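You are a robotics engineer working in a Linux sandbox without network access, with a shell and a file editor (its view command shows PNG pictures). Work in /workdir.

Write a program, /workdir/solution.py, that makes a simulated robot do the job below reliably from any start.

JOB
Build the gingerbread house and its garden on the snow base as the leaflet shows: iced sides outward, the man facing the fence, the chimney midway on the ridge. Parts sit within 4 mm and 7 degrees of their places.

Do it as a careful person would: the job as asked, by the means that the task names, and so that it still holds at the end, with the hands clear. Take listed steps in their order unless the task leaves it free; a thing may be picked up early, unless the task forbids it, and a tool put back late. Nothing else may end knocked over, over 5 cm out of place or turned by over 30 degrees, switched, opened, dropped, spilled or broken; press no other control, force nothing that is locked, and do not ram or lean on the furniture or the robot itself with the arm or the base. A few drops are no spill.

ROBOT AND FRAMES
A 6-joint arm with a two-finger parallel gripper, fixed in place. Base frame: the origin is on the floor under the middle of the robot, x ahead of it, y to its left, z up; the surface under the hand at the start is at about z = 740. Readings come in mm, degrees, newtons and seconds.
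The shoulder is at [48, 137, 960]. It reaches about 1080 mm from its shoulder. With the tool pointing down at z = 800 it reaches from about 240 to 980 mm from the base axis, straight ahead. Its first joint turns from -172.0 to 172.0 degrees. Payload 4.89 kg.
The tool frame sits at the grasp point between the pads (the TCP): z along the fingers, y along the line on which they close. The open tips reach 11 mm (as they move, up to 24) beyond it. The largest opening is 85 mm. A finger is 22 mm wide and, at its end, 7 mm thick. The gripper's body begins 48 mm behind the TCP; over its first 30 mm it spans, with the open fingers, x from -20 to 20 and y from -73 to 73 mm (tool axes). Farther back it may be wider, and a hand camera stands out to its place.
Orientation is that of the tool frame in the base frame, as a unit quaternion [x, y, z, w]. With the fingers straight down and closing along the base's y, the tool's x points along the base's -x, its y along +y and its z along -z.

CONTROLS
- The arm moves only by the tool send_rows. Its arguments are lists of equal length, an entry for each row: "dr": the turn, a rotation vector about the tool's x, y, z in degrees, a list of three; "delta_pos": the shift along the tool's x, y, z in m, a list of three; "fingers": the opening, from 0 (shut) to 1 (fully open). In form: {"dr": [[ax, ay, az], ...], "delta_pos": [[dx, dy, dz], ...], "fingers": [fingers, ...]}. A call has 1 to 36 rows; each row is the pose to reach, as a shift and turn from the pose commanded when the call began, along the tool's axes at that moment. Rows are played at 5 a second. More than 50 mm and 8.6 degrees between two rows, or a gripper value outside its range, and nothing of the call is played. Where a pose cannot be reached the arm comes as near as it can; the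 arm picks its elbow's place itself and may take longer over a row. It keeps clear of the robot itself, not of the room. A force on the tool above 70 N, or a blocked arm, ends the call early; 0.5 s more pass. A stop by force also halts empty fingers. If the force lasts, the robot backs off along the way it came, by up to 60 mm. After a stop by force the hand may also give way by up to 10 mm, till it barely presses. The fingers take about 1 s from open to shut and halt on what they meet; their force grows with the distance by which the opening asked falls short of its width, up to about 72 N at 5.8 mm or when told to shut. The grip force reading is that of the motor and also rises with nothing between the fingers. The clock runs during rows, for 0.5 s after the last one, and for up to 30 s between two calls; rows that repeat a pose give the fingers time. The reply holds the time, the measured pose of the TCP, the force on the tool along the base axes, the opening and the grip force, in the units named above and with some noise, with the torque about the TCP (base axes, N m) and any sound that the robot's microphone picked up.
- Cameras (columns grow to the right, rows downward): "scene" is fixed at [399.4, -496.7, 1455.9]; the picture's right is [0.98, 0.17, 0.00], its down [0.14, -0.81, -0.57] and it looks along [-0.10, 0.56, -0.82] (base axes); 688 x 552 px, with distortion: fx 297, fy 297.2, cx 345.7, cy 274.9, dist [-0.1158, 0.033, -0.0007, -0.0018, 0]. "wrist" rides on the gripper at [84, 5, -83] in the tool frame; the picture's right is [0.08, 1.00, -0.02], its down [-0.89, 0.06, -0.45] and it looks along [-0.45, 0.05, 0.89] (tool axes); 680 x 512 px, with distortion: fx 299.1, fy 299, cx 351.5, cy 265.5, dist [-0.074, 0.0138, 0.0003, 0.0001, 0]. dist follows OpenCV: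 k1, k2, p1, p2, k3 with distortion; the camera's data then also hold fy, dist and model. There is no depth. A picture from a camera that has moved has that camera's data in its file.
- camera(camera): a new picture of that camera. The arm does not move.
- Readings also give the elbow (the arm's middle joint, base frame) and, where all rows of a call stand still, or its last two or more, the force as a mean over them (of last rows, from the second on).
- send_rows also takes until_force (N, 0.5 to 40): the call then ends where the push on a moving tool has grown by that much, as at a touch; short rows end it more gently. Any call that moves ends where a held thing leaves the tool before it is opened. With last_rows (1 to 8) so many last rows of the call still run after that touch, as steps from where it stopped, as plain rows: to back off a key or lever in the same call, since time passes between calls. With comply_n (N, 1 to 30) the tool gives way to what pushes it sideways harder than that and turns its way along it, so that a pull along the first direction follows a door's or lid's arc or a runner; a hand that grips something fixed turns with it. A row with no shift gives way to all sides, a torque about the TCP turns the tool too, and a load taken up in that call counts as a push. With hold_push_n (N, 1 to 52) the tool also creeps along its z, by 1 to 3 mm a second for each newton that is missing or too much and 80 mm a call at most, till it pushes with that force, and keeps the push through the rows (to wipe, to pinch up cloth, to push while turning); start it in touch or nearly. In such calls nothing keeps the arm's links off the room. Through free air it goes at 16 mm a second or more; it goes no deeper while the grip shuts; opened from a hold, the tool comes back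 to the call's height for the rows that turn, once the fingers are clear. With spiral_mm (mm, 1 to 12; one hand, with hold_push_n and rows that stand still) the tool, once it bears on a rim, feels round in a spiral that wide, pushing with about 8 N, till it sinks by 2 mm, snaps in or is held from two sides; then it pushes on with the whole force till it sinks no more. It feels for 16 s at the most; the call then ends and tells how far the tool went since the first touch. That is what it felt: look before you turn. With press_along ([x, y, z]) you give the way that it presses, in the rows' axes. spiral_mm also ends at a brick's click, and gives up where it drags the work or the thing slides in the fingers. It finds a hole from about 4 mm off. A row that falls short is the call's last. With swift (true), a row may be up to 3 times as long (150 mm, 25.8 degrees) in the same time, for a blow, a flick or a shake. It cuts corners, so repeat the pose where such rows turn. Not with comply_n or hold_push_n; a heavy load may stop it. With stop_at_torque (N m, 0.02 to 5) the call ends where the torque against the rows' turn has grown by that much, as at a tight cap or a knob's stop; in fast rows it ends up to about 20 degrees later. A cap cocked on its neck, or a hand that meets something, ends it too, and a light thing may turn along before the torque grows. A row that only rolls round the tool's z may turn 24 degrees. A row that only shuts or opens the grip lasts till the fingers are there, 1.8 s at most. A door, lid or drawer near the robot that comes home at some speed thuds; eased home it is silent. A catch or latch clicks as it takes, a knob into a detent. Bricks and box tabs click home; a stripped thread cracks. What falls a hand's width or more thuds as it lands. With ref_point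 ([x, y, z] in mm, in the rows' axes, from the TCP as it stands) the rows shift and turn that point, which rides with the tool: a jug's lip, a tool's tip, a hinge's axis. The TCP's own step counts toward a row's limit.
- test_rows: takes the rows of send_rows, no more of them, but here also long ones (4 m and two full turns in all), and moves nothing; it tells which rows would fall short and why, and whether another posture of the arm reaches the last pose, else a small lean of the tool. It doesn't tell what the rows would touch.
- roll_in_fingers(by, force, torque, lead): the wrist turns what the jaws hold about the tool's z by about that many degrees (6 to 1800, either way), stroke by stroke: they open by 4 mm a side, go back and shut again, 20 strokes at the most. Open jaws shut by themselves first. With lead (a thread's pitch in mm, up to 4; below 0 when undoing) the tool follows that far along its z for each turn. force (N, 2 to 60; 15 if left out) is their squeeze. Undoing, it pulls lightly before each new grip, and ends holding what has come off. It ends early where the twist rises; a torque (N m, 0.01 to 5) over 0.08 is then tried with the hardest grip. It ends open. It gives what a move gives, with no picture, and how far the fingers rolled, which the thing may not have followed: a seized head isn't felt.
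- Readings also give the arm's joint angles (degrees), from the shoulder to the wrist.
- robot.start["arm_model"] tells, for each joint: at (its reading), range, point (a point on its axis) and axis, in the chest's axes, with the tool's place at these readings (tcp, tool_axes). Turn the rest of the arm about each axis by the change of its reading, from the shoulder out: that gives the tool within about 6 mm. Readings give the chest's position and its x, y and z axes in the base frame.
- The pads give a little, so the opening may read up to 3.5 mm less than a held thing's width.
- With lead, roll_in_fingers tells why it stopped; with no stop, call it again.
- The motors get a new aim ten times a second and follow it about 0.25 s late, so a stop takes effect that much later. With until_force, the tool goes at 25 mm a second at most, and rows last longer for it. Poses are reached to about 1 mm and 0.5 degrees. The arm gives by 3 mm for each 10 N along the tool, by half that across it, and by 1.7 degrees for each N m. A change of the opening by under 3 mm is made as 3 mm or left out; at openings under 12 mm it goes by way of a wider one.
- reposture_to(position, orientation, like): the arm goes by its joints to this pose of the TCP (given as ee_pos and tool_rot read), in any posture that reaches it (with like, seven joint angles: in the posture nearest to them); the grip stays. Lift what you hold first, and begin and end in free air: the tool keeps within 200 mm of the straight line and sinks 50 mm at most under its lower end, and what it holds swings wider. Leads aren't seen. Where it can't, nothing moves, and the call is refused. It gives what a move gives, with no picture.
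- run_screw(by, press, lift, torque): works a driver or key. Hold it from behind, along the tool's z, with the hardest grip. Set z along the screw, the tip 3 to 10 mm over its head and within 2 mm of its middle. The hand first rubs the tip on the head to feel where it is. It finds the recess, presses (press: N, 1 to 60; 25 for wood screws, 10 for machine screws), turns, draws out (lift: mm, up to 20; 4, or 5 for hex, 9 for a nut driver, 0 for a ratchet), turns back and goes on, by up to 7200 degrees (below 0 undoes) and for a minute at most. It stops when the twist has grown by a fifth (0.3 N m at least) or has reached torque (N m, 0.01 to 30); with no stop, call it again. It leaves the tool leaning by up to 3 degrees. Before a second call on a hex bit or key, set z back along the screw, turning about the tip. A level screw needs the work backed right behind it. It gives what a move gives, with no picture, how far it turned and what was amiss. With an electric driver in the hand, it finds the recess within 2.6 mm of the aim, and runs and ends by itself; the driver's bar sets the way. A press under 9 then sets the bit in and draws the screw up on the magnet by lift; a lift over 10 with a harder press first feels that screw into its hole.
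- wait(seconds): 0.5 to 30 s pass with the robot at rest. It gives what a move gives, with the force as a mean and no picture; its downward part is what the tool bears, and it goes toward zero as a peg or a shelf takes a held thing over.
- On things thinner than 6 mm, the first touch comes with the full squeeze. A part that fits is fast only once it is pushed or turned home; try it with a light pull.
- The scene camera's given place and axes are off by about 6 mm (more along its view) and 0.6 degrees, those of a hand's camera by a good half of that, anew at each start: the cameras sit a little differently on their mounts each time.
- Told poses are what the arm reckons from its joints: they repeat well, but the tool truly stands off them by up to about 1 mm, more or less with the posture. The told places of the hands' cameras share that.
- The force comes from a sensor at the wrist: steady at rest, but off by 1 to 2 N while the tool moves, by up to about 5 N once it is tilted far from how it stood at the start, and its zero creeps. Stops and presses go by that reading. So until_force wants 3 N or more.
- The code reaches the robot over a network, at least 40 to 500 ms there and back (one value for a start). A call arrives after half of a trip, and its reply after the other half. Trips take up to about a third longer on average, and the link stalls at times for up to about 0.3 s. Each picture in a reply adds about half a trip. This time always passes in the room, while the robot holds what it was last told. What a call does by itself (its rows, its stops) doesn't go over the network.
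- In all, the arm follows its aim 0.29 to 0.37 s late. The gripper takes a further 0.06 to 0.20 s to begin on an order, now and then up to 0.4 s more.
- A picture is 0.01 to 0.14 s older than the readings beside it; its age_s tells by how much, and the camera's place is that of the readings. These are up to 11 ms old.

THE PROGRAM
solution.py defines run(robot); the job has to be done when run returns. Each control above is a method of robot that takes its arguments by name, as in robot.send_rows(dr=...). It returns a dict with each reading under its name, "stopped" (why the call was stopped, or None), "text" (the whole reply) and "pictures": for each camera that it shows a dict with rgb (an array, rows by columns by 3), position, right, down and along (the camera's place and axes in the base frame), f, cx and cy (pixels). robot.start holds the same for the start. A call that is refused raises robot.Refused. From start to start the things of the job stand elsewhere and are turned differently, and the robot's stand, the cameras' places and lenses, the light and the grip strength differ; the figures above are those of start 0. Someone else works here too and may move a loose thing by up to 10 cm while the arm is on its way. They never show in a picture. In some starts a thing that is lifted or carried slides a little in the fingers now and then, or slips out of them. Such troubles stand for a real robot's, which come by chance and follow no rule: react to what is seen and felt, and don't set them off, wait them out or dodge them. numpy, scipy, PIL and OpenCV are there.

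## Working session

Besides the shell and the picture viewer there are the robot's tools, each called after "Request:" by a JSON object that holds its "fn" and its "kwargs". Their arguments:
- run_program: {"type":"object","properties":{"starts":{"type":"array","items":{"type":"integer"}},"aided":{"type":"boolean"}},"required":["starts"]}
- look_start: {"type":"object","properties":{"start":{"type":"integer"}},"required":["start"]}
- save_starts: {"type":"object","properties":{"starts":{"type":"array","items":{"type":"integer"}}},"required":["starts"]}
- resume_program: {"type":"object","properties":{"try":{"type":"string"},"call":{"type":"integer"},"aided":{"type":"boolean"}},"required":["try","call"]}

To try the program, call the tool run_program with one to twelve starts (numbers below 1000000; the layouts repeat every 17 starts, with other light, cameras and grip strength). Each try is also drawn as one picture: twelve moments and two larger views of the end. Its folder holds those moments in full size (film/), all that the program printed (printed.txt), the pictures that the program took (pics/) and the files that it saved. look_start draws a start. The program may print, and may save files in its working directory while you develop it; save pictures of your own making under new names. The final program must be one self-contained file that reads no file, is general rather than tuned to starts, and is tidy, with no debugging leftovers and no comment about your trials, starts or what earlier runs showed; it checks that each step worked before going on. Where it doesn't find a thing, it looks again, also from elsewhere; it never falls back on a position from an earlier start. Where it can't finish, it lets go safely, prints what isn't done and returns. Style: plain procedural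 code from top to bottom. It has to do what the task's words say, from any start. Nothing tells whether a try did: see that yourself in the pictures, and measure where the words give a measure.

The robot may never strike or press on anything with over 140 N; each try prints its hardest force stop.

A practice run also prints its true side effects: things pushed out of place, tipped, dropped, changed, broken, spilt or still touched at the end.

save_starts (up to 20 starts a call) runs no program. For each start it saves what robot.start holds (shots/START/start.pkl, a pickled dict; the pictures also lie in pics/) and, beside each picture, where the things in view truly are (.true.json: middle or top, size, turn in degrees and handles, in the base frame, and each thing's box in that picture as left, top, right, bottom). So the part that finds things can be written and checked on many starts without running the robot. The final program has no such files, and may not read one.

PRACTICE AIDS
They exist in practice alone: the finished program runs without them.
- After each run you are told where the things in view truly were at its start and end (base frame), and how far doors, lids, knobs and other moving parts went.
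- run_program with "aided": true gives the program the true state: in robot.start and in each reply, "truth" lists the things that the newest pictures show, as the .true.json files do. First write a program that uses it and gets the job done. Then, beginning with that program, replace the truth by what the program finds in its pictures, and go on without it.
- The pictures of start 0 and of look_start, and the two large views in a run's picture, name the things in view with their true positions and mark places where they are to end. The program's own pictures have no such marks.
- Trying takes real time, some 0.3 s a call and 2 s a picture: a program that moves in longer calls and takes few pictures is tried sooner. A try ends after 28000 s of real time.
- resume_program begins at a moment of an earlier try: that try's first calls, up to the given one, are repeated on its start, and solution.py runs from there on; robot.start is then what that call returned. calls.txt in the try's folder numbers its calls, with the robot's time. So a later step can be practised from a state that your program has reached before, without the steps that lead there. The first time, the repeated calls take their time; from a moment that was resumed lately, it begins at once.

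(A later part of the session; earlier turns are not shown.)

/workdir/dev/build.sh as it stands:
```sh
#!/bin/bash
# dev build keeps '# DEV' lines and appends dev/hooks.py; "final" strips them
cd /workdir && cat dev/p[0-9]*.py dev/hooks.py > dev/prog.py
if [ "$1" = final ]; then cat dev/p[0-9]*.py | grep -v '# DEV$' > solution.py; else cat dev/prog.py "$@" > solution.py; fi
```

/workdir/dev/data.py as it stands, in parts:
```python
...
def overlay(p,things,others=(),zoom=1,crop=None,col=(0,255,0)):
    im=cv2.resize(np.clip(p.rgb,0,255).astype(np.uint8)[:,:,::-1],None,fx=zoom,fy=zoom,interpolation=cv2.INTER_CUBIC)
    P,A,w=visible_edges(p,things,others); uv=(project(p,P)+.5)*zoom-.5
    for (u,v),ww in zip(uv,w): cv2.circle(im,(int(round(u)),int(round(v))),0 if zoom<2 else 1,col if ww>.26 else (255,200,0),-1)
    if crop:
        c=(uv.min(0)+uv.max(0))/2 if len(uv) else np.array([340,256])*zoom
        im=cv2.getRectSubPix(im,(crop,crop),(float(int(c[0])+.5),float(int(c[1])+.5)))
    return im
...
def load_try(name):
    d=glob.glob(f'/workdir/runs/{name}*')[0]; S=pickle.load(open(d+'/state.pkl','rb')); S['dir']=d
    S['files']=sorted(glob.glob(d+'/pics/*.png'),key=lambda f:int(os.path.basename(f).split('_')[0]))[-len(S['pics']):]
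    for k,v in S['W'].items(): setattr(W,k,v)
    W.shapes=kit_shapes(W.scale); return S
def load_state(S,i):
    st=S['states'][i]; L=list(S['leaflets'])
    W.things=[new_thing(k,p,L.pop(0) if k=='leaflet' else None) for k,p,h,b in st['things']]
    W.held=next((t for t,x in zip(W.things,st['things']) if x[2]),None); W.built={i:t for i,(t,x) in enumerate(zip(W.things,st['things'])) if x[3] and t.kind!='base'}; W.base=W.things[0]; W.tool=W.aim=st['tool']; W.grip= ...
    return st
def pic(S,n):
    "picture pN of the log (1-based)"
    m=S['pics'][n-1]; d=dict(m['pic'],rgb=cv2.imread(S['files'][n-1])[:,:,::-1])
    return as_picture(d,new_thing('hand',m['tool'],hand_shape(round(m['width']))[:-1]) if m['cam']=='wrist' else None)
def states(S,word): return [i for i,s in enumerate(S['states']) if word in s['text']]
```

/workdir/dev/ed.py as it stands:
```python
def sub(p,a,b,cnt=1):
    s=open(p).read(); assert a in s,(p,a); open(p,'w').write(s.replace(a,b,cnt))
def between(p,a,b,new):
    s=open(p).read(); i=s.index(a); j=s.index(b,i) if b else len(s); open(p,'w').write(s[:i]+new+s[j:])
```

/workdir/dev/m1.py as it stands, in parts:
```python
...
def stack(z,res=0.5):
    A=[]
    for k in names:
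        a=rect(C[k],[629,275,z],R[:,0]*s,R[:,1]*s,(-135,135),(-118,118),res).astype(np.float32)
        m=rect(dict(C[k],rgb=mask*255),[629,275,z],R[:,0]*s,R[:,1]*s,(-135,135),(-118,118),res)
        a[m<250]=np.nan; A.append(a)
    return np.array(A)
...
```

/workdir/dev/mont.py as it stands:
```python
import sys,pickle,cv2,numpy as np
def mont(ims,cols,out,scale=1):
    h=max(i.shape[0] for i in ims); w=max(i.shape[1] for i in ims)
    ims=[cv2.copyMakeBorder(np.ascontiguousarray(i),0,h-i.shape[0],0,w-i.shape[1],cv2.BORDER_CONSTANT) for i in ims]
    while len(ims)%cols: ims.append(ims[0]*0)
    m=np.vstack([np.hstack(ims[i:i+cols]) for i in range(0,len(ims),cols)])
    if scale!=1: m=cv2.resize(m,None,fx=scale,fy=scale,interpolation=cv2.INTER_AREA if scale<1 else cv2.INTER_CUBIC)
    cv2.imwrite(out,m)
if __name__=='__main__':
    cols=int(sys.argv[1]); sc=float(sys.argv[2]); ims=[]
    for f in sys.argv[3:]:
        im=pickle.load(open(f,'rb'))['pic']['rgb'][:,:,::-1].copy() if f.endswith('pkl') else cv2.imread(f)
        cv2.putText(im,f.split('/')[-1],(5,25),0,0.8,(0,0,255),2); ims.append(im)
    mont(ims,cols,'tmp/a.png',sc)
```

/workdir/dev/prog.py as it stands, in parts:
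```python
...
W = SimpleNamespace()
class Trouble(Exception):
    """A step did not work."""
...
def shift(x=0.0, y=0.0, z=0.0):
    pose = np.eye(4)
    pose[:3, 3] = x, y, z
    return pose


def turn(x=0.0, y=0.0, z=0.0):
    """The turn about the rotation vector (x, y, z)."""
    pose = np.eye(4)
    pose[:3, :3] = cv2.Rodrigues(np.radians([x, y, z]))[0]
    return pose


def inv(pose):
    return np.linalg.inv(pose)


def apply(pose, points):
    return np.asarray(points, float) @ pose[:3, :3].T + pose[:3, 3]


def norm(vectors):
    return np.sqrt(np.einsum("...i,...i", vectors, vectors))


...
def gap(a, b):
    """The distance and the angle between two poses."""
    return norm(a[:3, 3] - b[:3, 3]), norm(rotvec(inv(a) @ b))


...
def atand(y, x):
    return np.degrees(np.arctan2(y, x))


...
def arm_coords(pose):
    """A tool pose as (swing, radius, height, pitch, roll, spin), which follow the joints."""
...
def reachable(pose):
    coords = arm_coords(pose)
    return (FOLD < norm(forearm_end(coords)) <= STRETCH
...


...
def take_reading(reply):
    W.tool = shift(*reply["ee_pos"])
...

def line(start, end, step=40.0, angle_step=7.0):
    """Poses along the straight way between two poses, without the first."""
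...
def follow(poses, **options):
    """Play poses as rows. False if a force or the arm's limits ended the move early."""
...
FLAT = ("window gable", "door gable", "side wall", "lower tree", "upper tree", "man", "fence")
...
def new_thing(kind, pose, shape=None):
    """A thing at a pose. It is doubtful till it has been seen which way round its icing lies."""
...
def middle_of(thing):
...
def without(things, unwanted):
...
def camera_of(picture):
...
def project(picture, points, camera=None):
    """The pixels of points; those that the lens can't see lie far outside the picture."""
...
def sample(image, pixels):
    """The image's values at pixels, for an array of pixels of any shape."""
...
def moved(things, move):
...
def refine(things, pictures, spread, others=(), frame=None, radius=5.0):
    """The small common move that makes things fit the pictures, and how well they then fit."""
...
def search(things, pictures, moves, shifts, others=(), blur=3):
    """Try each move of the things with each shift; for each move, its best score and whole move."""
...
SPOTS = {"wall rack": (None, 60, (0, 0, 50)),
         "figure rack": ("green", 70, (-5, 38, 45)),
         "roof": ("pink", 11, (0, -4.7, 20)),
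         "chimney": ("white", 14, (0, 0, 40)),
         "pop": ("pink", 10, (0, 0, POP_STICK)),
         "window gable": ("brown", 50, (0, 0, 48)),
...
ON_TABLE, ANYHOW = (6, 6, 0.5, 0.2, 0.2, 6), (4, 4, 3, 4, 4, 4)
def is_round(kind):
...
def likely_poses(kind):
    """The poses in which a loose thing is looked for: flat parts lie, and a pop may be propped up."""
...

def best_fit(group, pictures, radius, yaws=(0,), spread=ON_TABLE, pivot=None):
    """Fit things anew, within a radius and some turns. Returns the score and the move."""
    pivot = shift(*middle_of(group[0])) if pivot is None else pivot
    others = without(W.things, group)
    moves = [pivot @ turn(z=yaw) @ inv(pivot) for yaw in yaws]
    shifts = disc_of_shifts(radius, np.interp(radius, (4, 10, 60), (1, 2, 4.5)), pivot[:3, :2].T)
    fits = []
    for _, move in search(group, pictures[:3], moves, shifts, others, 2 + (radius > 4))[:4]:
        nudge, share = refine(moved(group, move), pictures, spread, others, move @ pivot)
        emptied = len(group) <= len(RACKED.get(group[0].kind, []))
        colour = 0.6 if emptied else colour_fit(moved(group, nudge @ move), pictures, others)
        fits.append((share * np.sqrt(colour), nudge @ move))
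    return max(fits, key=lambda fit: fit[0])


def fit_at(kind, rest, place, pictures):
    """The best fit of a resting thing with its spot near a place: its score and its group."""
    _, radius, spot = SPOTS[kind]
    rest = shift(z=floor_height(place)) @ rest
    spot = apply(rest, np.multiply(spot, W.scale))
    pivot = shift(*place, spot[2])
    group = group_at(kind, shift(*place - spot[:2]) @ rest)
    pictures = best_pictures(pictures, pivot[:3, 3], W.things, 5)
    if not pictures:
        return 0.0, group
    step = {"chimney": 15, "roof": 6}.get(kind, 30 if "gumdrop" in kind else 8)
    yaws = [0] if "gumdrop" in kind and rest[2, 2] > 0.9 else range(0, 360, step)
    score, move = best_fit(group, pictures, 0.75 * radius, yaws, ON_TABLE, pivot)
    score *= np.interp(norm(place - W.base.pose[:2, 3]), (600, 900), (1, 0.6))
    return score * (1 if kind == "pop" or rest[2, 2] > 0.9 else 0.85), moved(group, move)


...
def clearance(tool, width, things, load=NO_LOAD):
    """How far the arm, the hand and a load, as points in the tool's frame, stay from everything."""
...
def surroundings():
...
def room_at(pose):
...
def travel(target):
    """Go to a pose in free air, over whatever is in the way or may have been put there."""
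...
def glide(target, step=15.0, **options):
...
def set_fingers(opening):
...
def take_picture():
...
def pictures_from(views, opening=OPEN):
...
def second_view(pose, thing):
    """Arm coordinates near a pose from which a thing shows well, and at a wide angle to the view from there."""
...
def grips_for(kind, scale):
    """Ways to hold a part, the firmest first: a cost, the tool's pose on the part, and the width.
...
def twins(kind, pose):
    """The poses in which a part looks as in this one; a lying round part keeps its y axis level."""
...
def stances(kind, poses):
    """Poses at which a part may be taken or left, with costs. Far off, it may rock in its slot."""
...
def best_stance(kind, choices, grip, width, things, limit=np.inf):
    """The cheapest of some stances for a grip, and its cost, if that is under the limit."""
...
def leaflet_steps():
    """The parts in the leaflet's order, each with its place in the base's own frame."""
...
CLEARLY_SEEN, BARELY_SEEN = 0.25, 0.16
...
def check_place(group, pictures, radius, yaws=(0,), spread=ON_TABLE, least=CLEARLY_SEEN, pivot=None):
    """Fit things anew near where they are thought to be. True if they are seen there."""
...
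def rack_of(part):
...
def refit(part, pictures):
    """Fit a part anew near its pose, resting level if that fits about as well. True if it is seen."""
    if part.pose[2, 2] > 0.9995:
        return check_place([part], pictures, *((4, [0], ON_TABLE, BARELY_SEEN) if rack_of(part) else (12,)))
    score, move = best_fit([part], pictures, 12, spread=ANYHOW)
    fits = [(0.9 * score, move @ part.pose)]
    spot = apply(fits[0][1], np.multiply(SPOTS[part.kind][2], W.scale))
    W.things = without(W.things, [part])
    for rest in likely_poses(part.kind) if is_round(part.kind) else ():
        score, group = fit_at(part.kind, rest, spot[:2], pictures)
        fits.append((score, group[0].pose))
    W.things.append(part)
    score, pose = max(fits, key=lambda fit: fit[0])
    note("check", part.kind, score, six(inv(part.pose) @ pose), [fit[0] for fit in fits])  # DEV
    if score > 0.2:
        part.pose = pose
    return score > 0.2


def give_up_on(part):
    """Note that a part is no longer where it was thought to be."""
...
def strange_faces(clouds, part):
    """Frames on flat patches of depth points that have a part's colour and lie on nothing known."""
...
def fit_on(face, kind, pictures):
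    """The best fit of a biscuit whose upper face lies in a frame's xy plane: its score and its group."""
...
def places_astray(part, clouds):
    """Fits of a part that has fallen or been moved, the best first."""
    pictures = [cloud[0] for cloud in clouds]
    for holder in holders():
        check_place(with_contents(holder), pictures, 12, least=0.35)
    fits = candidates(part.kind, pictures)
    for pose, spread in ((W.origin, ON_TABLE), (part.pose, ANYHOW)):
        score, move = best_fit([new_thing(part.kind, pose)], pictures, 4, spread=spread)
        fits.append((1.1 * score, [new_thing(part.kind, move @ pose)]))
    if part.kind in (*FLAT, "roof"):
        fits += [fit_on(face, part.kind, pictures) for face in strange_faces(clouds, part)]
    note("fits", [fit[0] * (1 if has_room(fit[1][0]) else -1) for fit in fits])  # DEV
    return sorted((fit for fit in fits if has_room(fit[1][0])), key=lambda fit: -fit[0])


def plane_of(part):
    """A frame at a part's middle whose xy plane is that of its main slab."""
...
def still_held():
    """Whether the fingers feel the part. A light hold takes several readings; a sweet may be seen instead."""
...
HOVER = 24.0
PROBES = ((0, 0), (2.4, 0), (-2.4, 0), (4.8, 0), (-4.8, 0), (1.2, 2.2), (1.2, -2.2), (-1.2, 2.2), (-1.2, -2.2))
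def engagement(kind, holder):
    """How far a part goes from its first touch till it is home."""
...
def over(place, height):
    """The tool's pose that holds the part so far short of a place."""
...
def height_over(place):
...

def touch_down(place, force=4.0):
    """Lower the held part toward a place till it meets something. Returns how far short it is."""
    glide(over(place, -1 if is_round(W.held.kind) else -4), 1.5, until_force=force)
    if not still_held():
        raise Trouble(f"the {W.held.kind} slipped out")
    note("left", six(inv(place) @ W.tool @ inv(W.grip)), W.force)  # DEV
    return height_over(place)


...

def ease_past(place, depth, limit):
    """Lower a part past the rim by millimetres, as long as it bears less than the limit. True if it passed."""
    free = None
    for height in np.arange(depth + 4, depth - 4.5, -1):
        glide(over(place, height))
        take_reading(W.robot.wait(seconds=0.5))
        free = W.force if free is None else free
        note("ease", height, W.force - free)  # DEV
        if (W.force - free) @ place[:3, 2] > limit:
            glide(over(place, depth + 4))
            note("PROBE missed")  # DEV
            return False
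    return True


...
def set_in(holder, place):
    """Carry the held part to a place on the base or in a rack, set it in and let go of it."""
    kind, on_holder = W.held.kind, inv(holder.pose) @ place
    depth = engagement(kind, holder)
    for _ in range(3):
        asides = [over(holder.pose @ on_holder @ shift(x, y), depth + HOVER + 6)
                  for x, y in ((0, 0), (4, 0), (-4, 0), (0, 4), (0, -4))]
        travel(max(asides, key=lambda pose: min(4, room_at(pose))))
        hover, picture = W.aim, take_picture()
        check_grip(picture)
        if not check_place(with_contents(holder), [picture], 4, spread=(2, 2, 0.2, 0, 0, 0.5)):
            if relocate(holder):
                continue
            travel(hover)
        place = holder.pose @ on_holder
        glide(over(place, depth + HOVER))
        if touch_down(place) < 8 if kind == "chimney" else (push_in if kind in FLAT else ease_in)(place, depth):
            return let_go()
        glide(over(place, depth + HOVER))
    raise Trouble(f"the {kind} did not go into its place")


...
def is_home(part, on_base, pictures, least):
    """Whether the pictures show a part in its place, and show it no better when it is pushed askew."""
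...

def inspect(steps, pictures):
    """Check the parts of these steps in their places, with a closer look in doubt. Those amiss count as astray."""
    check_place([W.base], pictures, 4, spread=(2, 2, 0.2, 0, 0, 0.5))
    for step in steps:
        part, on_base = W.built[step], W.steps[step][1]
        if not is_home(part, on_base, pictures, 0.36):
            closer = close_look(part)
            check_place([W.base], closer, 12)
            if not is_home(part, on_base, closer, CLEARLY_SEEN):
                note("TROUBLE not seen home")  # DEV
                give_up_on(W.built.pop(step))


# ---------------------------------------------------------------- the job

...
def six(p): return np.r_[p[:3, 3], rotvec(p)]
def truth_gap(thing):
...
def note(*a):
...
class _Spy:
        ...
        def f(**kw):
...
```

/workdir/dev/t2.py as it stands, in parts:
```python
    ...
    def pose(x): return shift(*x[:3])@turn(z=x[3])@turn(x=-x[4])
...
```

```bash
cd /workdir/dev && grep -n "def view_faces" -A22 p7_icing.py
```

```text
95:def view_faces(pose, middle, distance, aside=0.0, rise=1.25):
96-    """Pictures from before and behind things that stand, or lie, in that pose."""
97-    ways = [unit(pose[:3, :3] @ (aside, side, 0) + (0, 0, rise)) for side in (-1, 1)]
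98-    return pictures_from([view_from(middle, way, distance) for way in ways])
99-
100-
101-def study_rack(rack):
102-    """Turn the models of a rack's one-sided parts as their icing lies, and name the gables."""
103-    group = [thing for thing in W.things if thing is rack
104-             or any(thing.kind == kind for kind, _, _ in RACKED[rack.kind])]
105-    parts = [part for part in group if part.kind.split()[-1] in ICING]
106-    gables = [part for part in parts if part.kind == "gable"]
107-    middle = np.mean([apply(part.pose, (0, 0, 55)) for part in parts], axis=0)
108-    pictures = []
109-    for aside, rise in ((0, 1.25), (0.6, 1.1), (-0.6, 1.7)):
110-        pictures += view_faces(rack.pose, middle, 190 + 25 * len(gables), aside, rise)
111-        move = refine(group, pictures, ON_TABLE, W.things)[0]
112-        for thing in group:
113-            thing.pose = move @ thing.pose
114-        for part in parts:
115-            face_the_icing(part, pictures)
116-        door_first = door_evidence(gables[0], pictures) - door_evidence(gables[1], pictures) if gables else np.inf
117-        note("evidence", rack.kind, door_first, six(inv(rack.pose) @ move @ rack.pose))  # DEV
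```

```bash
cd /workdir/dev && OMP_NUM_THREADS=1 python - <<'E'
from data import *
S=load_try('035_start243'); ims=[]
i=[i for i in states(S,' placed fence') if S['states'][i]['pics']==353][0]; load_state(S,i)
part=min((t for t in W.things if t.kind=='fence'),key=lambda t:norm(t.pose[:2,3]-(581,375)))
for n in (352,353):
    p=pic(S,n); mv,sh=refine([part],[pic(S,352),pic(S,353)],(1.5,)*6,W.things); q=moved([part],mv)[0]
    ims.append(overlay(p,[q],without(W.things,[part]),zoom=4,crop=480))
    side=np.sign(apply(inv(q.pose),camera_of(p)[:3,3])[1])
    g=np.stack(np.meshgrid(np.arange(-40,40,1/6),[3.5*side],np.arange(60,-20,-1/6),indexing='ij'),-1)[:,0].transpose(1,0,2)*W.scale
    ims.append(np.clip(sample(p.rgb,project(p,apply(q.pose,g))),0,255).astype(np.uint8)[:,:,::-1].copy())
mont(ims,4,'/workdir/tmp/a.png')
E
```

```text
(no output)
```

View /workdir/tmp/a.png

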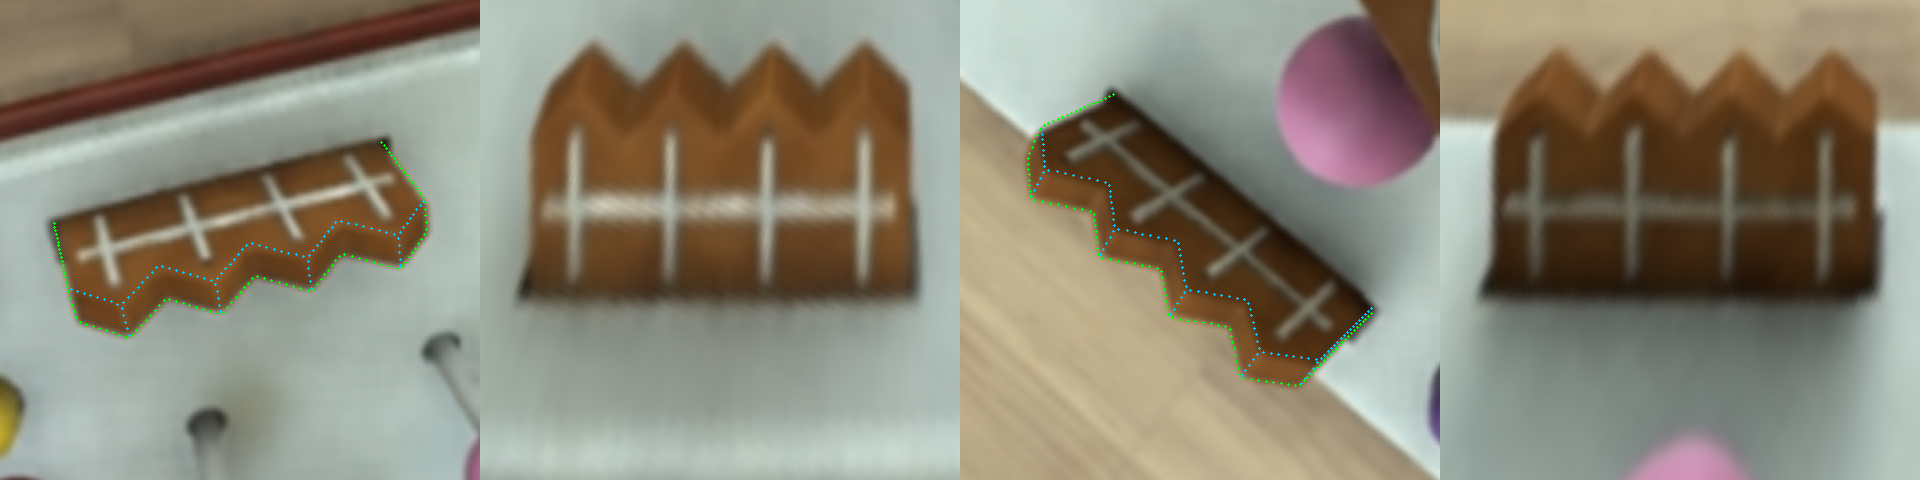

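```bash
cd /workdir/dev && cat > t44.py <<'E'
# t44.py EVERY RUN...: offline is_home over logged events (all bad ones, every n-th good one)
from data import *
import prog,re,collections
from multiprocessing import Pool
def work(n):
    out=[]; prog.note=lambda *a:out.append(a); R=[]
    S=load_try(n); last=None; cnt=0
    for i in states(S,' placed '):
        st=S['states'][i]; kind=re.search(r'placed (\D+) \d',st['text']).group(1)
        T=re.search(r'T\[(.*)\]/(\S+)',st['text']); d,a=(norm(np.array(T.group(1).split(),float)),abs(float(T.group(2)))) if T else (0,0)
        bad=d>4.5 or a>6.5
        prev=max(s['pics'] for s in S['states'][:i] if s['pics']<st['pics']); cnt+=1
        if st['pics']-prev>4 or (not bad and cnt%int(sys.argv[1])): continue
        load_state(S,i)
        if ('gable' in kind or 'wall' in kind) and sum(t.kind=='roof' for t in W.built.values()): continue
        P=[pic(S,k) for k in range(prev+1,st['pics']+1)]
        part,pl=min(((t,p) for t in W.things for k,p in leaflet_steps() if k==kind==t.kind),key=lambda x:gap(x[0].pose,W.base.pose@x[1])[0]+(1e-4*norm(middle_of(x[0])+x[0].pose[:3,:3]@np.array(T.group(1).split(),float)-[u['centre'] for u in S['pics'][st['pics']-1]['truth']]).min() if T else 0))
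        ok=prog.is_home(part,pl,P,.25); o=out[-1]; R.append((n[9:],st['pics'],len(P),kind,bad,ok,np.array(o[2:5]),T and T.group(0),o[6:]))
    return R
if __name__=='__main__':
    runs=[f.split('/')[3] for a in sys.argv[2:] for f in sorted(glob.glob(f'/workdir/runs/{a}*/state.pkl'))]
    R=sum(Pool(2).map(work,runs,1),[]); D=collections.defaultdict(list); pickle.dump(R,open('/workdir/tmp/t44.pkl','wb'))
    for r in R:
        if r[4]==r[5]: print('WRONG',*r)
        elif not r[4]: D[r[3].split()[-1]].append(r[6])
    for k,v in D.items(): v=np.array(v); print(k,len(v),np.sort(v[:,0])[:3],np.sort(v[:,1])[-3:],np.sort(v[:,2])[-3:])
    print('bad rejected',[(r[3][:3],*np.round(r[6],1)[1:].tolist()) for r in R if r[4] and not r[5] and r[6][1]<7])
E
python - <<'E'
from ed import *
between('p9_job.py','def is_home(','def inspect(','''def is_home(part, on_base, pictures, least):
    """Whether the pictures show a part in its place, and show it no better when it is raised or askew."""
    place = min(twins(part.kind, W.base.pose @ on_base), key=lambda twin: gap(twin, part.pose)[1])
    believed, part.pose = part.pose, place
    plane = plane_of(part)
    score, move = best_fit([part], pictures, 2, spread=(1.5, 1.5, 1.5, 4, 4, 4))
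    fits = [(1.1 * score, move), best_fit([part], pictures, 16, range(-30, 31, 5), ANYHOW, plane)]
    if part.kind in FLAT:
        fits.append(best_fit([part], pictures, 16, range(-15, 16, 5), ANYHOW, plane @ turn(y=90)))
    score, move = max(fits, key=lambda fit: fit[0])
    distance, angle = gap(move @ plane, plane)
    note("placed", part.kind, score, distance, angle, truth_gap(part), np.round([fit[0] for fit in fits], 2).tolist())  # DEV
    home = (score > least and distance < {"pop": 8, "chimney": 3.5}.get(part.kind, 4.2)
            and (angle < (3.5 if part.kind in FLAT else 6) or is_round(part.kind)))
    part.pose = place if home else move @ place if score > CLEARLY_SEEN else believed
    return home


''')
E
cat ed.py; grep -c "def inspect" p9_job.py; ./build.sh; time OMP_NUM_THREADS=1 python t44.py 3 032 035
```

```text
def sub(p,a,b,cnt=1):
    s=open(p).read(); assert a in s,(p,a); open(p,'w').write(s.replace(a,b,cnt))
def between(p,a,b,new):
    s=open(p).read(); i=s.index(a); j=s.index(b,i) if b else len(s); open(p,'w').write(s[:i]+new+s[j:])
1
WRONG 219 215 4 lower tree False False [0.   2.24 0.  ] T[0.2 -1.2 -1.0]/-0 ([0.0, 0.0, 0.0],)
WRONG 221 257 1 fence False False [0.36 1.02 6.59] T[0.1 -1.8 -1.3]/-0 ([0.32, 0.29, 0.36],)
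WRONG 221 274 1 lower tree False False [0.   2.24 0.  ] T[-0.8 0.5 -1.7]/-0 ([0.0, 0.0, 0.0],)
WRONG 223 172 4 upper tree False False [0.   2.24 0.  ] T[0.9 0.0 -0.1]/-0 ([0.0, 0.0, 0.0],)
WRONG 223 172 4 pop True True [0.49 5.35 5.21] T[-1.9 1.7 -0.4]/7 ([0.39, 0.49],)
WRONG 223 172 4 pop False False [0.   2.24 0.  ] T[0.8 -0.0 -0.3]/-0 ([0.0, 0.0],)
WRONG 235 99 2 lower tree False False [0.3  1.68 7.9 ] T[0.1 -0.5 -1.6]/-0 ([0.28, 0.25, 0.3],)
WRONG 235 113 2 upper tree False False [ 0.26 16.65  2.36] T[-0.6 -0.1 -0.5]/-0 ([0.2, 0.18, 0.26],)
WRONG 236 173 4 upper tree False False [0.47 2.23 3.76] T[-0.3 -0.5 -1.3]/-0 ([0.47, 0.44, 0.43],)
WRONG 237 139 2 fence False False [0.4  3.85 4.04] T[-0.8 1.1 -0.8]/-0 ([0.36, 0.4, 0.31],)
WRONG 238 79 2 side wall False False [0.59 7.22 0.68] T[-0.8 1.4 -0.5]/-0 ([0.43, 0.59, 0.59],)
WRONG 243 471 3 fence False False [0.45 0.76 3.73] T[-0.1 1.3 -0.0]/-0 ([0.45, 0.41, 0.42],)
WRONG 246 183 2 pop True True [0.62 3.36 7.24] T[-2.0 2.7 -0.4]/7 ([0.62, 0.56],)
WRONG 246 218 4 pop True True [ 0.4   6.94 30.22] T[-2.6 3.0 -0.8]/7 ([0.19, 0.4],)
wall 13 [0.38 0.39 0.4 ] [2.24 2.25 2.29] [1.37 2.66 3.06]
roof 13 [0.46 0.5  0.53] [2.56 2.71 3.38] [0.87 1.09 1.18]
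tree 15 [0.27 0.35 0.35] [2.53 2.66 3.34] [1.17 1.33 1.66]
gumdrop 21 [0.42 0.43 0.49] [3.25 3.43 3.58] [ 4.23  5.04 15.09]
pop 12 [0.42 0.43 0.44] [2.38 2.56 4.15] [6.56 7.29 8.9 ]
fence 11 [0.29 0.4  0.46] [1.23 1.33 1.61] [2.   2.98 3.1 ]
chimney 8 [0.42 0.42 0.48] [1.26 1.39 2.63] [2.8  3.13 4.5 ]
man 5 [0.33 0.4  0.4 ] [0.8  0.82 0.92] [0.82 1.2  1.2 ]
gable 2 [0.53 0.59] [1.45 1.96] [0.45 0.77]
bad rejected [('fen', 6.1, 6.9), ('fen', 5.5, 25.4), ('fen', 3.1, 8.6), ('sid', 3.5, 7.5), ('sid', 3.7, 7.5), ('sid', 6.8, 8.1), ('doo', 5.8, 6.8), ('doo', 5.7, 6.7), ('fen', 4.8, 9.3), ('fen', 4.2, 8.5), ('fen', 5.5, 8.5), ('fen', 4.6, 8.9), ('fen', 4.6, 8.9), ('fen', 5.0, 8.8), ('fen', 5.5, 9.3), ('fen', 4.5, 8.2), ('fen', 4.2, 8.6), ('fen', 4.7, 8.9), ('fen', 4.5, 9.2), ('fen', 4.7, 8.7), ('fen', 4.6, 7.4), ('fen', 4.8, 8.8), ('sid', 4.9, 7.9), ('sid', 4.7, 7.4), ('fen', 4.4, 9.3), ('fen', 4.3, 8.8), ('fen', 4.6, 9.0)]
real	1m12.386s
user	1m58.596s
sys	0m3.278s
```

```bash
cd /workdir/dev && python - <<'E'
from ed import *
sub('p9_job.py','(1.1 * score, move), best_fit([part], pictures, 16','(1.2 * score, move), best_fit([part], pictures, 16')
sub('p9_job.py','(angle < (3.5 if part.kind in FLAT else 6) or is_round(part.kind))','(angle < 5.5 or is_round(part.kind))')
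E
./build.sh; OMP_NUM_THREADS=1 python t44.py 1 035 | cut -c1-200; for f in ../runs/032*/log.txt ../runs/035*/log.txt; do echo $f | cut -c18-20; awk '/== pop/{f=1;n=0} /== man/{f=0} f&&/closing/{n++} f&&/gripped/{g=$5" "$6" "$7} f&&/regrip/{r=$NF} f&&/ left /{l=$5" "$6" "$7" "$8" "$9} f&&/placed/{print "   tries",n,"grip",g,"inhand",r,"left",l,"|",$7,$8,$9,$10,$11}' $f; done
```

```text
WRONG 246 183 2 pop True True [0.67 3.36 7.24] T[-2.0 2.7 -0.4]/7 ([0.67, 0.56],)
WRONG 246 218 4 pop True True [ 0.4   6.94 30.22] T[-2.6 3.0 -0.8]/7 ([0.2, 0.4],)
gable 13 [0.53 0.57 0.57] [1.8  1.85 1.96] [0.92 0.93 0.94]
wall 13 [0.65 0.66 0.69] [2.24 2.26 2.29] [2.66 2.72 3.06]
roof 9 [0.42 0.45 0.55] [2.05 2.71 3.62] [1.04 1.09 2.48]
chimney 7 [0.51 0.52 0.53] [1.26 1.39 1.63] [2.8  3.13 4.5 ]
tree 17 [0.5  0.56 0.56] [2.33 2.66 2.83] [1.57 1.66 2.17]
gumdrop 18 [0.6 0.6 0.6] [2.63 3.23 3.43] [3.9  4.22 5.04]
pop 10 [0.47 0.47 0.49] [3.09 3.3  4.25] [ 5.32  7.29 29.66]
man 6 [0.43 0.43 0.44] [0.8  0.82 0.92] [1.06 1.2  1.2 ]
fence 8 [0.43 0.43 0.49] [1.09 1.17 1.27] [1.41 1.96 3.73]
bad rejected [('sid', 6.8, 8.1), ('doo', 5.8, 6.8), ('doo', 5.7, 6.7), ('fen', 4.8, 9.3), ('fen', 4.2, 8.5), ('fen', 5.5, 8.5), ('fen', 4.6, 8.9), ('fen', 4.6, 8.9), ('fen', 5.0, 8.8), ('fen', 5.5, 9.
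219
   tries 4 grip 23.21 21.80 1.30 inhand -0.3]/1 left [0.1 -0.5 -0.6 0.1 -0.1 | 4.10 2.86 T[3.0 -2.0 -0.5]/5
   tries 5 grip 23.21 21.80 0.70 inhand 0.0]/-0 left [0.1 -0.2 -0.2 -0.1 -0.1 | 1.91 0.91 T[0.6 1.0 -1.0]/0
221
   tries 3 grip 20.25 19.50 1.40 inhand -1.0]/0 left [-0.6 -0.1 -0.5 -0.1 0.0 | 1.02 1.73 T[-0.1 -0.0 -2.0]/-0
   tries 3 grip 20.25 19.50 0.80 inhand -0.1]/1 left [0.5 -0.5 -1.1 -0.2 -0.1 | 2.00 1.71 T[-0.8 1.5 -0.5]/2
222
   tries 2 grip 20.54 19.60 1.20 inhand -0.3]/-0 left [-0.2 0.1 -0.6 0.1 0.2 | 3.30 1.84 T[-1.9 0.6 -0.1]/5
223
   tries 4 grip 23.02 21.60 0.60 inhand 0.2]/-1 left [0.2 -0.2 -0.5 0.2 -0.1 | 4.44 3.94 T[-2.1 1.8 -0.9]/5
   tries 2 grip 23.02 22.30 0.90 inhand 0.1]/-0 left [-0.0 0.1 0.2 0.1 -0.2 | 1.16 0.86 T[-0.5 -0.6 -0.1]/-0
235
   tries 5 grip 20.30 19.10 0.80 inhand -0.7]/-0 left [0.2 -1.1 -0.4 -0.2 -0.2 | 1.50 2.31 T[-0.0 -0.6 -1.1]/-0
   tries 5 grip 20.30 17.60 2.60 inhand -0.6]/-0 left [-0.6 -0.3 -0.4 -0.1 0.1 | 0.82 0.95 T[0.7 -0.4 -1.0]/-0
236
   tries 1 grip 23.26 22.80 1.10 inhand 0.2]/1 left [-0.5 0.6 -0.8 0.3 0.1 | 2.59 1.26 T[1.7 2.1 -0.4]/2
   tries 3 grip 23.26 22.40 1.20 inhand 0.2]/-0 left [-0.2 0.3 -0.4 0.1 -0.2 | 0.45 1.06 T[0.0 0.1 -0.1]/-0
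237
   tries 3 grip 22.59 21.10 1.80 inhand 0.4]/0 left [0.5 0.1 -0.7 0.2 -0.0 | 0.80 0.45 T[-0.2 -0.2 -1.1]/-0
   tries 2 grip 22.59 21.50 1.20 inhand -0.1]/1 left [0.2 -0.1 -1.1 0.0 0.0 | 3.71 2.75 T[3.1 -1.1 -0.5]/5
238
   tries 3 grip 20.24 19.20 1.00 inhand 1.4]/1 left [-1.0 -0.3 -1.0 -0.1 0.4 | 1.06 0.69 T[-0.5 -1.4 -0.6]/-0
239
240
241
242
243
   tries 4 grip 23.11 21.60 1.20 inhand -0.9]/1 left [-0.3 0.2 -0.3 0.2 0.0 | 4.35 4.54 T[0.0 -3.4 -0.6]/5
   tries 5 grip 23.11 22.10 1.10 inhand 0.5]/0 left [0.3 0.4 -0.6 -0.1 -0.2 | 2.07 2.12 T[0.2 1.8 -0.1]/-0
244
245
246
   tries 3 grip 22.68 21.60 1.10 inhand 0.3]/0 left [-0.1 0.1 -0.5 0.0 -0.0 | 3.64 5.41 T[-2.0 2.7 -0.4]/7
   tries 5 grip 22.68 21.30 0.80 inhand 0.4]/-1 left [-0.2 -0.1 -0.8 0.1 0.3 | 0.45 1.87 T[0.7 -0.1 -0.3]/-0
```

```bash
cd /workdir
grep -v closing runs/035_start244/log.txt | grep -A6 "FOUND" | cut -c1-140 | head -16; echo; python dev/story.py 035_start241 | tail -32 | head -24; echo; grep -B3 -A12 "SEEK chimney" runs/035_start245/log.txt | cut -c1-150 | head -24
```

```text
c139 p52 t324 FOUND window gable 0.52 [638.0 126.2 750.7 -0.0 -0.4 -169.5] T[-0.0 -0.4 2.0]/-0
c143 p54 t340 check window gable 0.53 [-0.2 -3.0 0.4 -1.5 -0.1 -0.4]
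c143 p54 t340 icing window gable -3.00
c143 p54 t340 == window gable 2.93 [0.0 0.0 79.3] [-0.3 1.1 -11.3] [0.0 -0.1 -7.1] 7.14
c148 p56 t350 check window gable 0.25 [0.1 -0.4 -0.1 -0.2 0.0 0.1]
c148 p56 t350 TROUBLE the window gable is not where it was
c169 p66 t390 SEEK window gable [637.7 129.2 751.1 1.2 0.2 10.1] [812.1 446.0 736.1 -0.5 0.4 82.9]
--
c177 p70 t426 FOUND window gable 0.61 [638.6 125.6 751.2 -0.8 -0.1 10.2] T[-0.3 0.6 1.5]/-1
c181 p72 t443 check window gable 0.53 [-0.4 -0.9 -0.1 -0.4 0.3 0.5]
c181 p72 t443 icing window gable 3.00
c181 p72 t443 == window gable 2.93 [0.0 0.0 79.3] [0.0 -1.2 -10.8] [0.0 -0.1 -7.1] 7.14
c186 p74 t451 check window gable 0.13 [0.1 0.5 -0.1 0.2 0.0 -0.4]
c186 p74 t451 TROUBLE the window gable is not where it was
c207 p84 t491 SEEK window gable [638.4 124.7 751.1 -1.2 0.1 10.7] [812.1 446.0 736.1 -0.5 0.4 82.9]
--

   c620p151 FOUND lower tree .51 T[1.0 -.1 .8]/0
c620p151 == lower tree 1.61 5.74
c662p157 placed lower tree .54 1.93 .27 T[.5 .4 -.2]/-0
c662p157 == PARK lower tree None 7.75 5.74
   c717p170 fits (.39 .09 .08 .00 .03 .17 .46 .46)
   c725p174 FOUND lower tree .46 T[.9 -.2 2.1]/-0
c725p174 == PARK lower tree figure rack 12.83 43.02
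   c794p176 ! fingers did not get hold of the lower tree
c794p176 == PARK lower tree None 15.23 43.02
   c845p178 REPLY stopped in row 14: the held thing left the tool; the commanded pose is {}
   c845p178 ! stop
   c872p188 fits (.38 .18 .08 .08 .00 -.00 .04 .05 .45 .45)
   c880p192 FOUND lower tree .45 T[.3 -.6 1.9]/-0
   c880p192 DRAG lower tree 20.00 -20.00
   c906p202 fits (.38 .13 .12 .10 .08 .03 .09 -.50 .45 .45)
   c914p206 FOUND lower tree .45 T[.7 -.5 1.6]/-0
   c914p206 DRAG lower tree .00 -20.00
   c940p216 fits (.37 .13 .00 -.00 .00 .00 .15 .49 .45 .45)
   c948p220 FOUND lower tree .49 T[1.0 -.5 2.4]/-0
   c948p220 DRAG lower tree -20.00 .00
   c974p230 fits (.38 .09 .08 .00 .00 .16 .50 .45 .45 .45)
   c982p234 FOUND lower tree .50 T[.8 -.4 2.0]/0
   c982p234 DRAG lower tree 20.00 .00
   c1008p244 fits (.37 .11 .10 .10 .09 .00 .17 .48 .44 .44)

c535 p119 t1081 REPLY  {'heard': 'thud'} [-0.3 0.0 0.2]
c536 p119 t1083 DROP chimney 3 16 205.43
c536 p119 t1083 TROUBLE the arm was stopped on its way
c563 p129 t1129 SEEK chimney [551.5 710.3 902.6 0.0 -0.1 -114.2] [529.0 741.6 739.3 0.2 0.0 -116.4]
c563 p129 t1129 check base 0.63 [0.2 0.1 -0.0 0.0 0.1 -0.1]
c563 p129 t1129 check wall rack 0.58 [1.9 9.4 1.0 -0.1 0.0 0.4]
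c563 p129 t1129 check figure rack 0.48 [1.5 -0.1 -0.2 0.1 0.1 0.0]
c563 p129 t1129 fits (0.34 0.28 0.24 0.19 0.18 0.18 0.01 0.07)
c571 p133 t1154 check chimney 0.05 [2.7 -0.3 3.8 -0.3 -0.9 0.6]
c579 p137 t1168 check chimney 0.11 [1.2 -0.6 1.8 -0.7 -1.2 -1.4]
c587 p141 t1179 check chimney 0.09 [-1.7 -1.6 -1.8 -4.3 -0.4 2.0]
c587 p141 t1179 find chimney (0.34 0.28 0.24) [651.9 382.0 773.0]
c605 p150 t1226 closer (0.06 0.15 0.14 0.09 0.16 0.16 0.10 0.11 0.11 0.01 0.12 0.12 0.07 0.11 0.10 0.01 0.09 0.10)
c622 p158 t1262 find chimney (0.20 0.19 0.19) [844.9 314.7 739.6]
c640 p167 t1306 closer (0.15 0.00 0.00 0.00 0.00 0.00 0.13 0.12 0.12 0.03 0.12 0.12 0.12 0.13 0.13 0.04 0.04 0.04)
c656 p175 t1334 find chimney (0.20 0.19 0.10) [844.9 314.7 739.6]
c668 p181 t1363 closer (0.13 0.00 0.00 0.00 0.00 0.00 0.05 0.08 0.08 0.03 0.09 0.09)
c668 p181 t1363 TROUBLE the chimney is lost
c688 p191 t1404 SEEK chimney [551.5 710.3 902.6 0.0 -0.1 -114.2] [529.0 741.6 739.3 0.2 0.0 -116.4]
c688 p191 t1404 check base 0.62 [-0.0 -0.2 0.2 -0.1 0.0 -0.0]
c688 p191 t1404 check wall rack 0.57 [0.1 -0.4 0.6 -0.1 0.1 0.0]
c688 p191 t1404 check figure rack 0.48 [0.6 -0.0 -0.2 0.0 0.0 -0.1]
c688 p191 t1404 fits (0.36 0.29 0.24 0.21 0.18 0.17 0.01 0.07)
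c696 p195 t1427 check chimney 0.05 [-0.2 -1.3 4.4 -0.6 -0.2 -0.2]
```

```bash
cd /workdir/dev && OMP_NUM_THREADS=1 python - <<'E'
from data import *
S=load_try('035_start245'); ims=[]
for n in (120,122,124,126,128):
    p=pic(S,n); c=project(p,np.array([578,646,756.]))
    ims.append(cv2.resize(cv2.getRectSubPix(np.clip(p.rgb,0,255).astype(np.uint8)[:,:,::-1].copy(),(150,150),tuple(c)),(300,300),interpolation=cv2.INTER_CUBIC))
mont(ims,5,'/workdir/tmp/a.png')
S=load_try('035_start241'); i=states(S,'== PARK lower')[0]; load_state(S,i)
spare=[t for t in without(W.things,W.built.values()) if t.kind=='lower tree'][0]
print(six(spare.pose),six(W.base.pose))
for k,p in leaflet_steps()[7:9]:
    goal=W.base.pose@p; th=without(W.things,[spare]+[t for t in W.built.values() if t.kind=='lower tree'])
    a=[best_stance(k,stances(k,[spare.pose]),g,w,th)[0] is not None for f,g,w in grips_for(k,W.scale)]
    b=[best_stance(k,stances(k,[goal]),g,w,th)[0] is not None for f,g,w in grips_for(k,W.scale)]
    print(goal[:3,3],len(a),sum(a),sum(b),sum(np.array(a)&b))
    L=np.array([round(atand(g[0,2],-g[2,2])) for f,g,w in grips_for(k,W.scale)]); print(sorted(set(L[a])),sorted(set(L[b])))
E
```

```text
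[824.73 341.05 771.81 -71.3  -88.6  -51.32] [634.29 328.64 740.27  -0.06  -0.09 -51.73]
[606.37 438.12 745.81] 4166 598 1515 0
[np.int64(-150), np.int64(-120), np.int64(-90), np.int64(90), np.int64(120), np.int64(150)] [np.int64(-60), np.int64(-45), np.int64(-30), np.int64(-15), np.int64(0), np.int64(15), np.int64(30), np.int64(45), np.int64(60)]
[734.25 276.02 746.18] 4166 598 1310 0
[np.int64(-150), np.int64(-120), np.int64(-90), np.int64(90), np.int64(120), np.int64(150)] [np.int64(-60), np.int64(-45), np.int64(-30), np.int64(-15), np.int64(0), np.int64(15), np.int64(30), np.int64(45), np.int64(60)]
```

View /workdir/tmp/a.png

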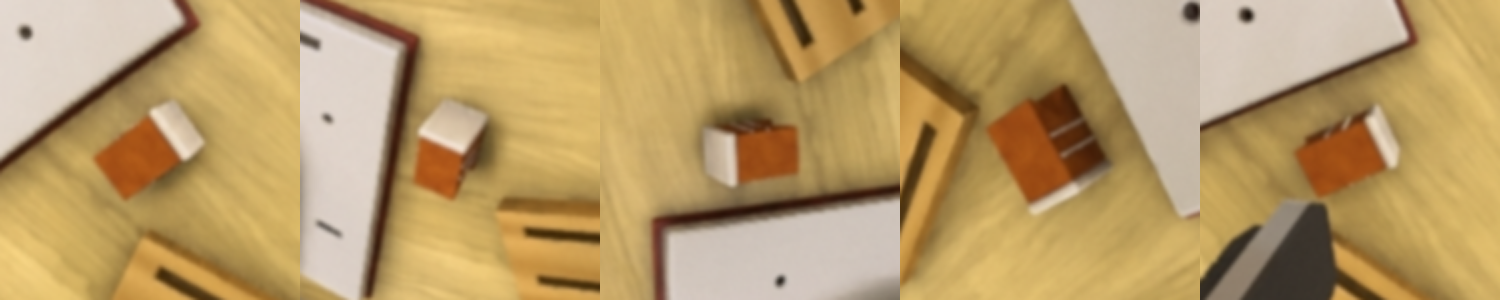

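```bash
cd /workdir/dev && python - <<'E'
from ed import *
P='p9_job.py'
sub('p5_things.py','''def fit_at(kind, rest, place, pictures):
    """The best fit of a resting thing with its spot near a place: its score and its group."""
    _, radius, spot = SPOTS[kind]
''','''def fit_at(kind, rest, place, pictures, other_spot=None):
    """The best fit of a resting thing with its spot near a place: its score and its group."""
    _, radius, spot = other_spot or SPOTS[kind]
''')
sub(P,'''        fits += [fit_on(face, part.kind, pictures) for face in strange_faces(clouds, part)]
''','''        fits += [fit_on(face, part.kind, pictures) for face in strange_faces(clouds, part)]
    for face in strange_faces(clouds, part) if part.kind == "chimney" else ():
        fits.append(max((fit_at(part.kind, rest, face[:2, 3], pictures, ("brown", 20, (0, 0, 20)))
                         for rest in likely_poses(part.kind)), key=lambda fit: fit[0]))
''')
sub(P,'''        return check_place([part], pictures, *((4, [0], ON_TABLE, BARELY_SEEN) if rack_of(part) else (12,)))
''','''        narrow = rack_of(part) or part.kind in FLAT
        return check_place([part], pictures, *((4, [0], ON_TABLE, BARELY_SEEN) if narrow else (12,)))
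''')
between(P,'def touch_down(','def ease_past(','''def steady_force():
    take_reading(W.robot.wait(seconds=0.5))
    return W.force


def touch_down(place, force=3.5):
    """Lower the held part toward a place till it meets something. Returns how far short it is."""
    glide(over(place, -1 if is_round(W.held.kind) else -3), 1, until_force=force)
    if not still_held():
        raise Trouble(f"the {W.held.kind} slipped out")
    note("left", six(inv(place) @ W.tool @ inv(W.grip)), W.force)  # DEV
    return height_over(place)


def feel_slide(place, depth):
    """Stand a biscuit beside its slot, which levels it and tells how far it has slid in the fingers."""
    rim = shift(z=depth) @ place
    beside = max((rim @ shift(y=side) for side in (-6, 6)),
                 key=lambda pose: room_at(over(pose, 10)) + 20 * reachable(over(pose, 0)))
    glide(over(beside, max(5, height_over(rim))))
    slide = touch_down(beside) + 1
    note("SLID", slide)  # DEV
    if abs(slide) > 2:
        W.grip = inv(place) @ over(place, slide)
    glide(over(beside, 6))


def corner_first(place, depth):
    """Poses that dip a corner of a biscuit's foot into its slot, lead it to the slot's end and level the foot.

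    Set straight down, a corner may catch on the rim and turn the biscuit in the fingers.
    """
    frame = turn(z=atand(place[1, 1], place[0, 1]) - 90)
    points = apply(inv(frame) @ place, W.held.shape[0].edges[:, 0])
    foot = points[points[:, 2] < points[:, 2].min() + 1.5]
    middle, length = (foot.min(axis=0) + foot.max(axis=0)) / 2, np.ptp(foot[:, 0])
    ways = []
    for side, share in product((-1, 1), (1, 0.7, 0)):
        corner, dip = frame @ shift(*middle) @ shift(side * length / 2), share * min(5.0, length / 6)
        tilt, lead = side * atand(dip, length), side * 2.2 * np.sign(share)
        poses = [corner @ shift(along, 0, depth + height) @ turn(y=angle) @ inv(corner) @ place @ W.grip
                 for along, height, angle in ((-lead, 5, tilt), (-lead, -dip, tilt), (lead, -dip, tilt), (lead, -5, 0))]
        room = min(min(clearance(pose, W.width, surroundings()), room_at(shift(z=10) @ pose)) - 9 * (not reachable(pose))
                   for pose in poses)
        ways.append((3 * min(room, 1) + room / 50 + share, poses, side * share))
    note("way", [way[0] for way in ways], max(ways, key=lambda way: way[0])[2])  # DEV
    return max(ways, key=lambda way: way[0])[1]


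def slot_in(place, depth):
    """Lower a biscuit into its slot by touch, trying to either side of it if need be. True if it went in."""
    for aside in (0, 1.5, -1.5, 3, -3):
        spot = place @ shift(y=aside)
        feel_slide(place, depth)
        above, dipped, at_the_end, levelled = corner_first(spot, depth)
        glide(above)
        free = steady_force()
        if glide(dipped, 1, until_force=4.5):
            note("dipped", (steady_force() - free) @ place[:3, :3])  # DEV
            glide(at_the_end, 1)
            note("at end", (steady_force() - free) @ place[:3, :3])  # DEV
            follow(line(W.aim, levelled, 3, 0.8), until_force=7)
            note("levelled", (steady_force() - free) @ place[:3, :3])  # DEV
            if (steady_force() - free)[2] < 3 and touch_down(spot, 6) < 2:
                return True
        glide(shift(z=depth + 8 - height_over(spot)) @ W.aim)
    return False


def slide_on(place, depth):
    """Lower an upper tree half onto the lower one, trying spots round it if need be. True if it went on."""
    for probe in sorted(PROBES[:1] + PROBES, key=norm):
        spot = place @ shift(*np.multiply(probe, 0.55))
        glide(over(spot, depth + HOVER))
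        if touch_down(spot, float(np.clip(2 * W.squeeze, 5, 9))) < 21 * W.scale:
            return True
        glide(over(spot, depth + HOVER))
    return False


def set_on(place, _):
    return touch_down(place, 4) < 8


''')
sub(P,'''        take_reading(W.robot.wait(seconds=0.5))
        free = W.force if free is None else free
        note("ease", height, W.force - free)  # DEV
        if (W.force - free) @ place[:3, 2] > limit:''','''        force = steady_force()
        free = force if free is None else free
        note("ease", height, force - free)  # DEV
        if (force - free) @ place[:3, 2] > limit:''')
sub(P,'''        if touch_down(place) < 8 if kind == "chimney" else (push_in if kind in FLAT else ease_in)(place, depth):''','''        if lower(place, depth):''')
sub(P,'''    depth = engagement(kind, holder)
    for _ in range(3):''','''    depth = engagement(kind, holder)
    lower = {"chimney": set_on, "upper tree": slide_on}.get(kind, slot_in if kind in FLAT else ease_in)
    for _ in range(3):''')
sub(P,'def inspect(steps','''def set_upright(pop, pictures):
    """Nudge a pop that leans in its hole back onto its flat foot, with the fingers loosely round its ball."""
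    for _ in range(3):
        ball = new_thing(pop.kind, pop.pose, pop.shape[:1])
        score, move = best_fit([ball], pictures, 8, spread=(3, 3, 1, 0, 0, 0), besides=[pop])
        lean = move[:2, 3]
        note("lean", score, lean, truth_gap(pop))  # DEV
        if score < CLEARLY_SEEN or norm(lean) < 3.3:
            return
        upright = shift(*pop.pose[:3, 3]) @ turn(z=atand(lean[1], lean[0]) - 90) @ shift(y=-1)
        choices = [(abs(off) / 5, upright @ turn(z=off + half)) for off, half in product((0, -18, 18), (0, 180))]
        cages = []
        for firmness, grip, width in grips_for(pop.kind, W.scale)[:150]:
            stance, cost = best_stance(pop.kind, choices, grip, width + 12, without(W.things, [pop]))
            cages += [] if stance is None else [(firmness + cost, stance @ grip)]
        if not cages:
            return
        cage = min(cages, key=lambda cage: cage[0])[1]
        note("UPRIGHT", arm_coords(cage)[3:])  # DEV
        travel(cage @ shift(z=-45))
        set_fingers(width + 20)
        if glide(cage, until_force=4):
            for play in (14, 11, 8, 5, 1.5, 20):
                set_fingers(width + play)
        glide(cage @ shift(z=-45))
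        pictures = [take_picture()] + pictures_from([second_view(W.aim, pop)], W.opening)


def inspect(steps''')
sub(P,'''                give_up_on(W.built.pop(step))
''','''                give_up_on(W.built.pop(step))
        if part.kind == "pop" and step in W.built:
            set_upright(part, pictures)
''')
sub('p5_things.py','spread=ON_TABLE, pivot=None):\n    """Fit things anew, within','spread=ON_TABLE, pivot=None, besides=()):\n    """Fit things anew, within')
sub('p5_things.py','others = without(W.things, group)\n','others = without(W.things, [*group, *besides])\n')
E
./build.sh; cat > t45.py <<'E'
from data import *
import prog,re,time
class Stop(Exception): pass
def nt(*a):
    print('  ',*map(prog._fmt,a[:3]),end='')
    if a[0]=='UPRIGHT': raise Stop
prog.note=nt
for n in sorted(glob.glob('../runs/03[25]*/state.pkl')):
    S=load_try(n.split('/')[2])
    for i in states(S,' placed pop'):
        st=load_state(S,i); prev=max(s['pics'] for s in S['states'][:i] if s['pics']<st['pics'])
        if st['pics']-prev!=2: continue
        pop=min((t for t in W.things if t.kind=='pop' and t.pose[2,2]>.99),key=lambda t:norm(t.pose[:3,3]-S['states'][max(k for k in states(S,' left ') if k<i)]['tool']@inv(st['grip'])[:,3]@np.eye(4)[:,:3]))
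        print(n[17:20],st['text'].split('T')[-1],end=''); t0=time.time()
        try: prog.set_upright(pop,[pic(S,st['pics']-1),pic(S,st['pics'])])
        except Stop: pass
        print(' %.1fs'%(time.time()-t0))
E
OMP_NUM_THREADS=1 python t45.py
```

```text
219 [3.0 -2.0 -0.5]/5   lean 0.62 [4.7 -2.3]   UPRIGHT [26.4 14.9 -27.4] 2.0s
219 [0.6 1.0 -1.0]/0   lean 0.57 [1.5 0.2] 0.1s
221 [-0.1 -0.0 -2.0]/-0   lean 0.70 [-0.3 -0.2] 0.2s
221 [-0.8 1.5 -0.5]/2   lean 0.79 [-2.0 -1.3] 0.1s
222 [-1.9 0.6 -0.1]/5   lean 0.64 [3.9 -0.9] 1.8s
223 [-2.1 1.8 -0.9]/5   lean 0.74 [-4.0 2.8]   UPRIGHT [29.3 6.7 -11.8] 1.8s
223 [-0.5 -0.6 -0.1]/-0   lean 0.75 [-0.0 -0.8] 0.2s
235 [-0.0 -0.6 -1.1]/-0   lean 0.75 [-0.3 -0.4] 0.2s
235 [0.7 -0.4 -1.0]/-0   lean 0.60 [0.1 0.3] 0.1s
236 [1.7 2.1 -0.4]/2   lean 0.71 [-1.6 -2.7] 0.1s
236 [0.0 0.1 -0.1]/-0   lean 0.60 [0.2 0.4] 0.1s
237 [-0.2 -0.2 -1.1]/-0   lean 0.74 [-0.4 -0.0] 0.2s
237 [3.1 -1.1 -0.5]/5   lean 0.62 [1.1 -4.5]   UPRIGHT [0.0 0.0 149.5] 1.9s
238 [-0.5 -1.4 -0.6]/-0   lean 0.58 [0.5 -0.7] 0.2s
243 [0.0 -3.4 -0.6]/5   lean 0.67 [-1.5 -5.9]   UPRIGHT [0.0 0.0 34.6] 1.9s
243 [0.2 1.8 -0.1]/-0   lean 0.67 [-0.4 -1.2] 0.2s
246 [-2.0 2.7 -0.4]/7   lean 0.60 [0.5 -6.3]   UPRIGHT [27.6 12.2 -22.0] 1.8s
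246 [0.7 -0.1 -0.3]/-0   lean 0.68 [-0.6 -0.2] 0.1s
```

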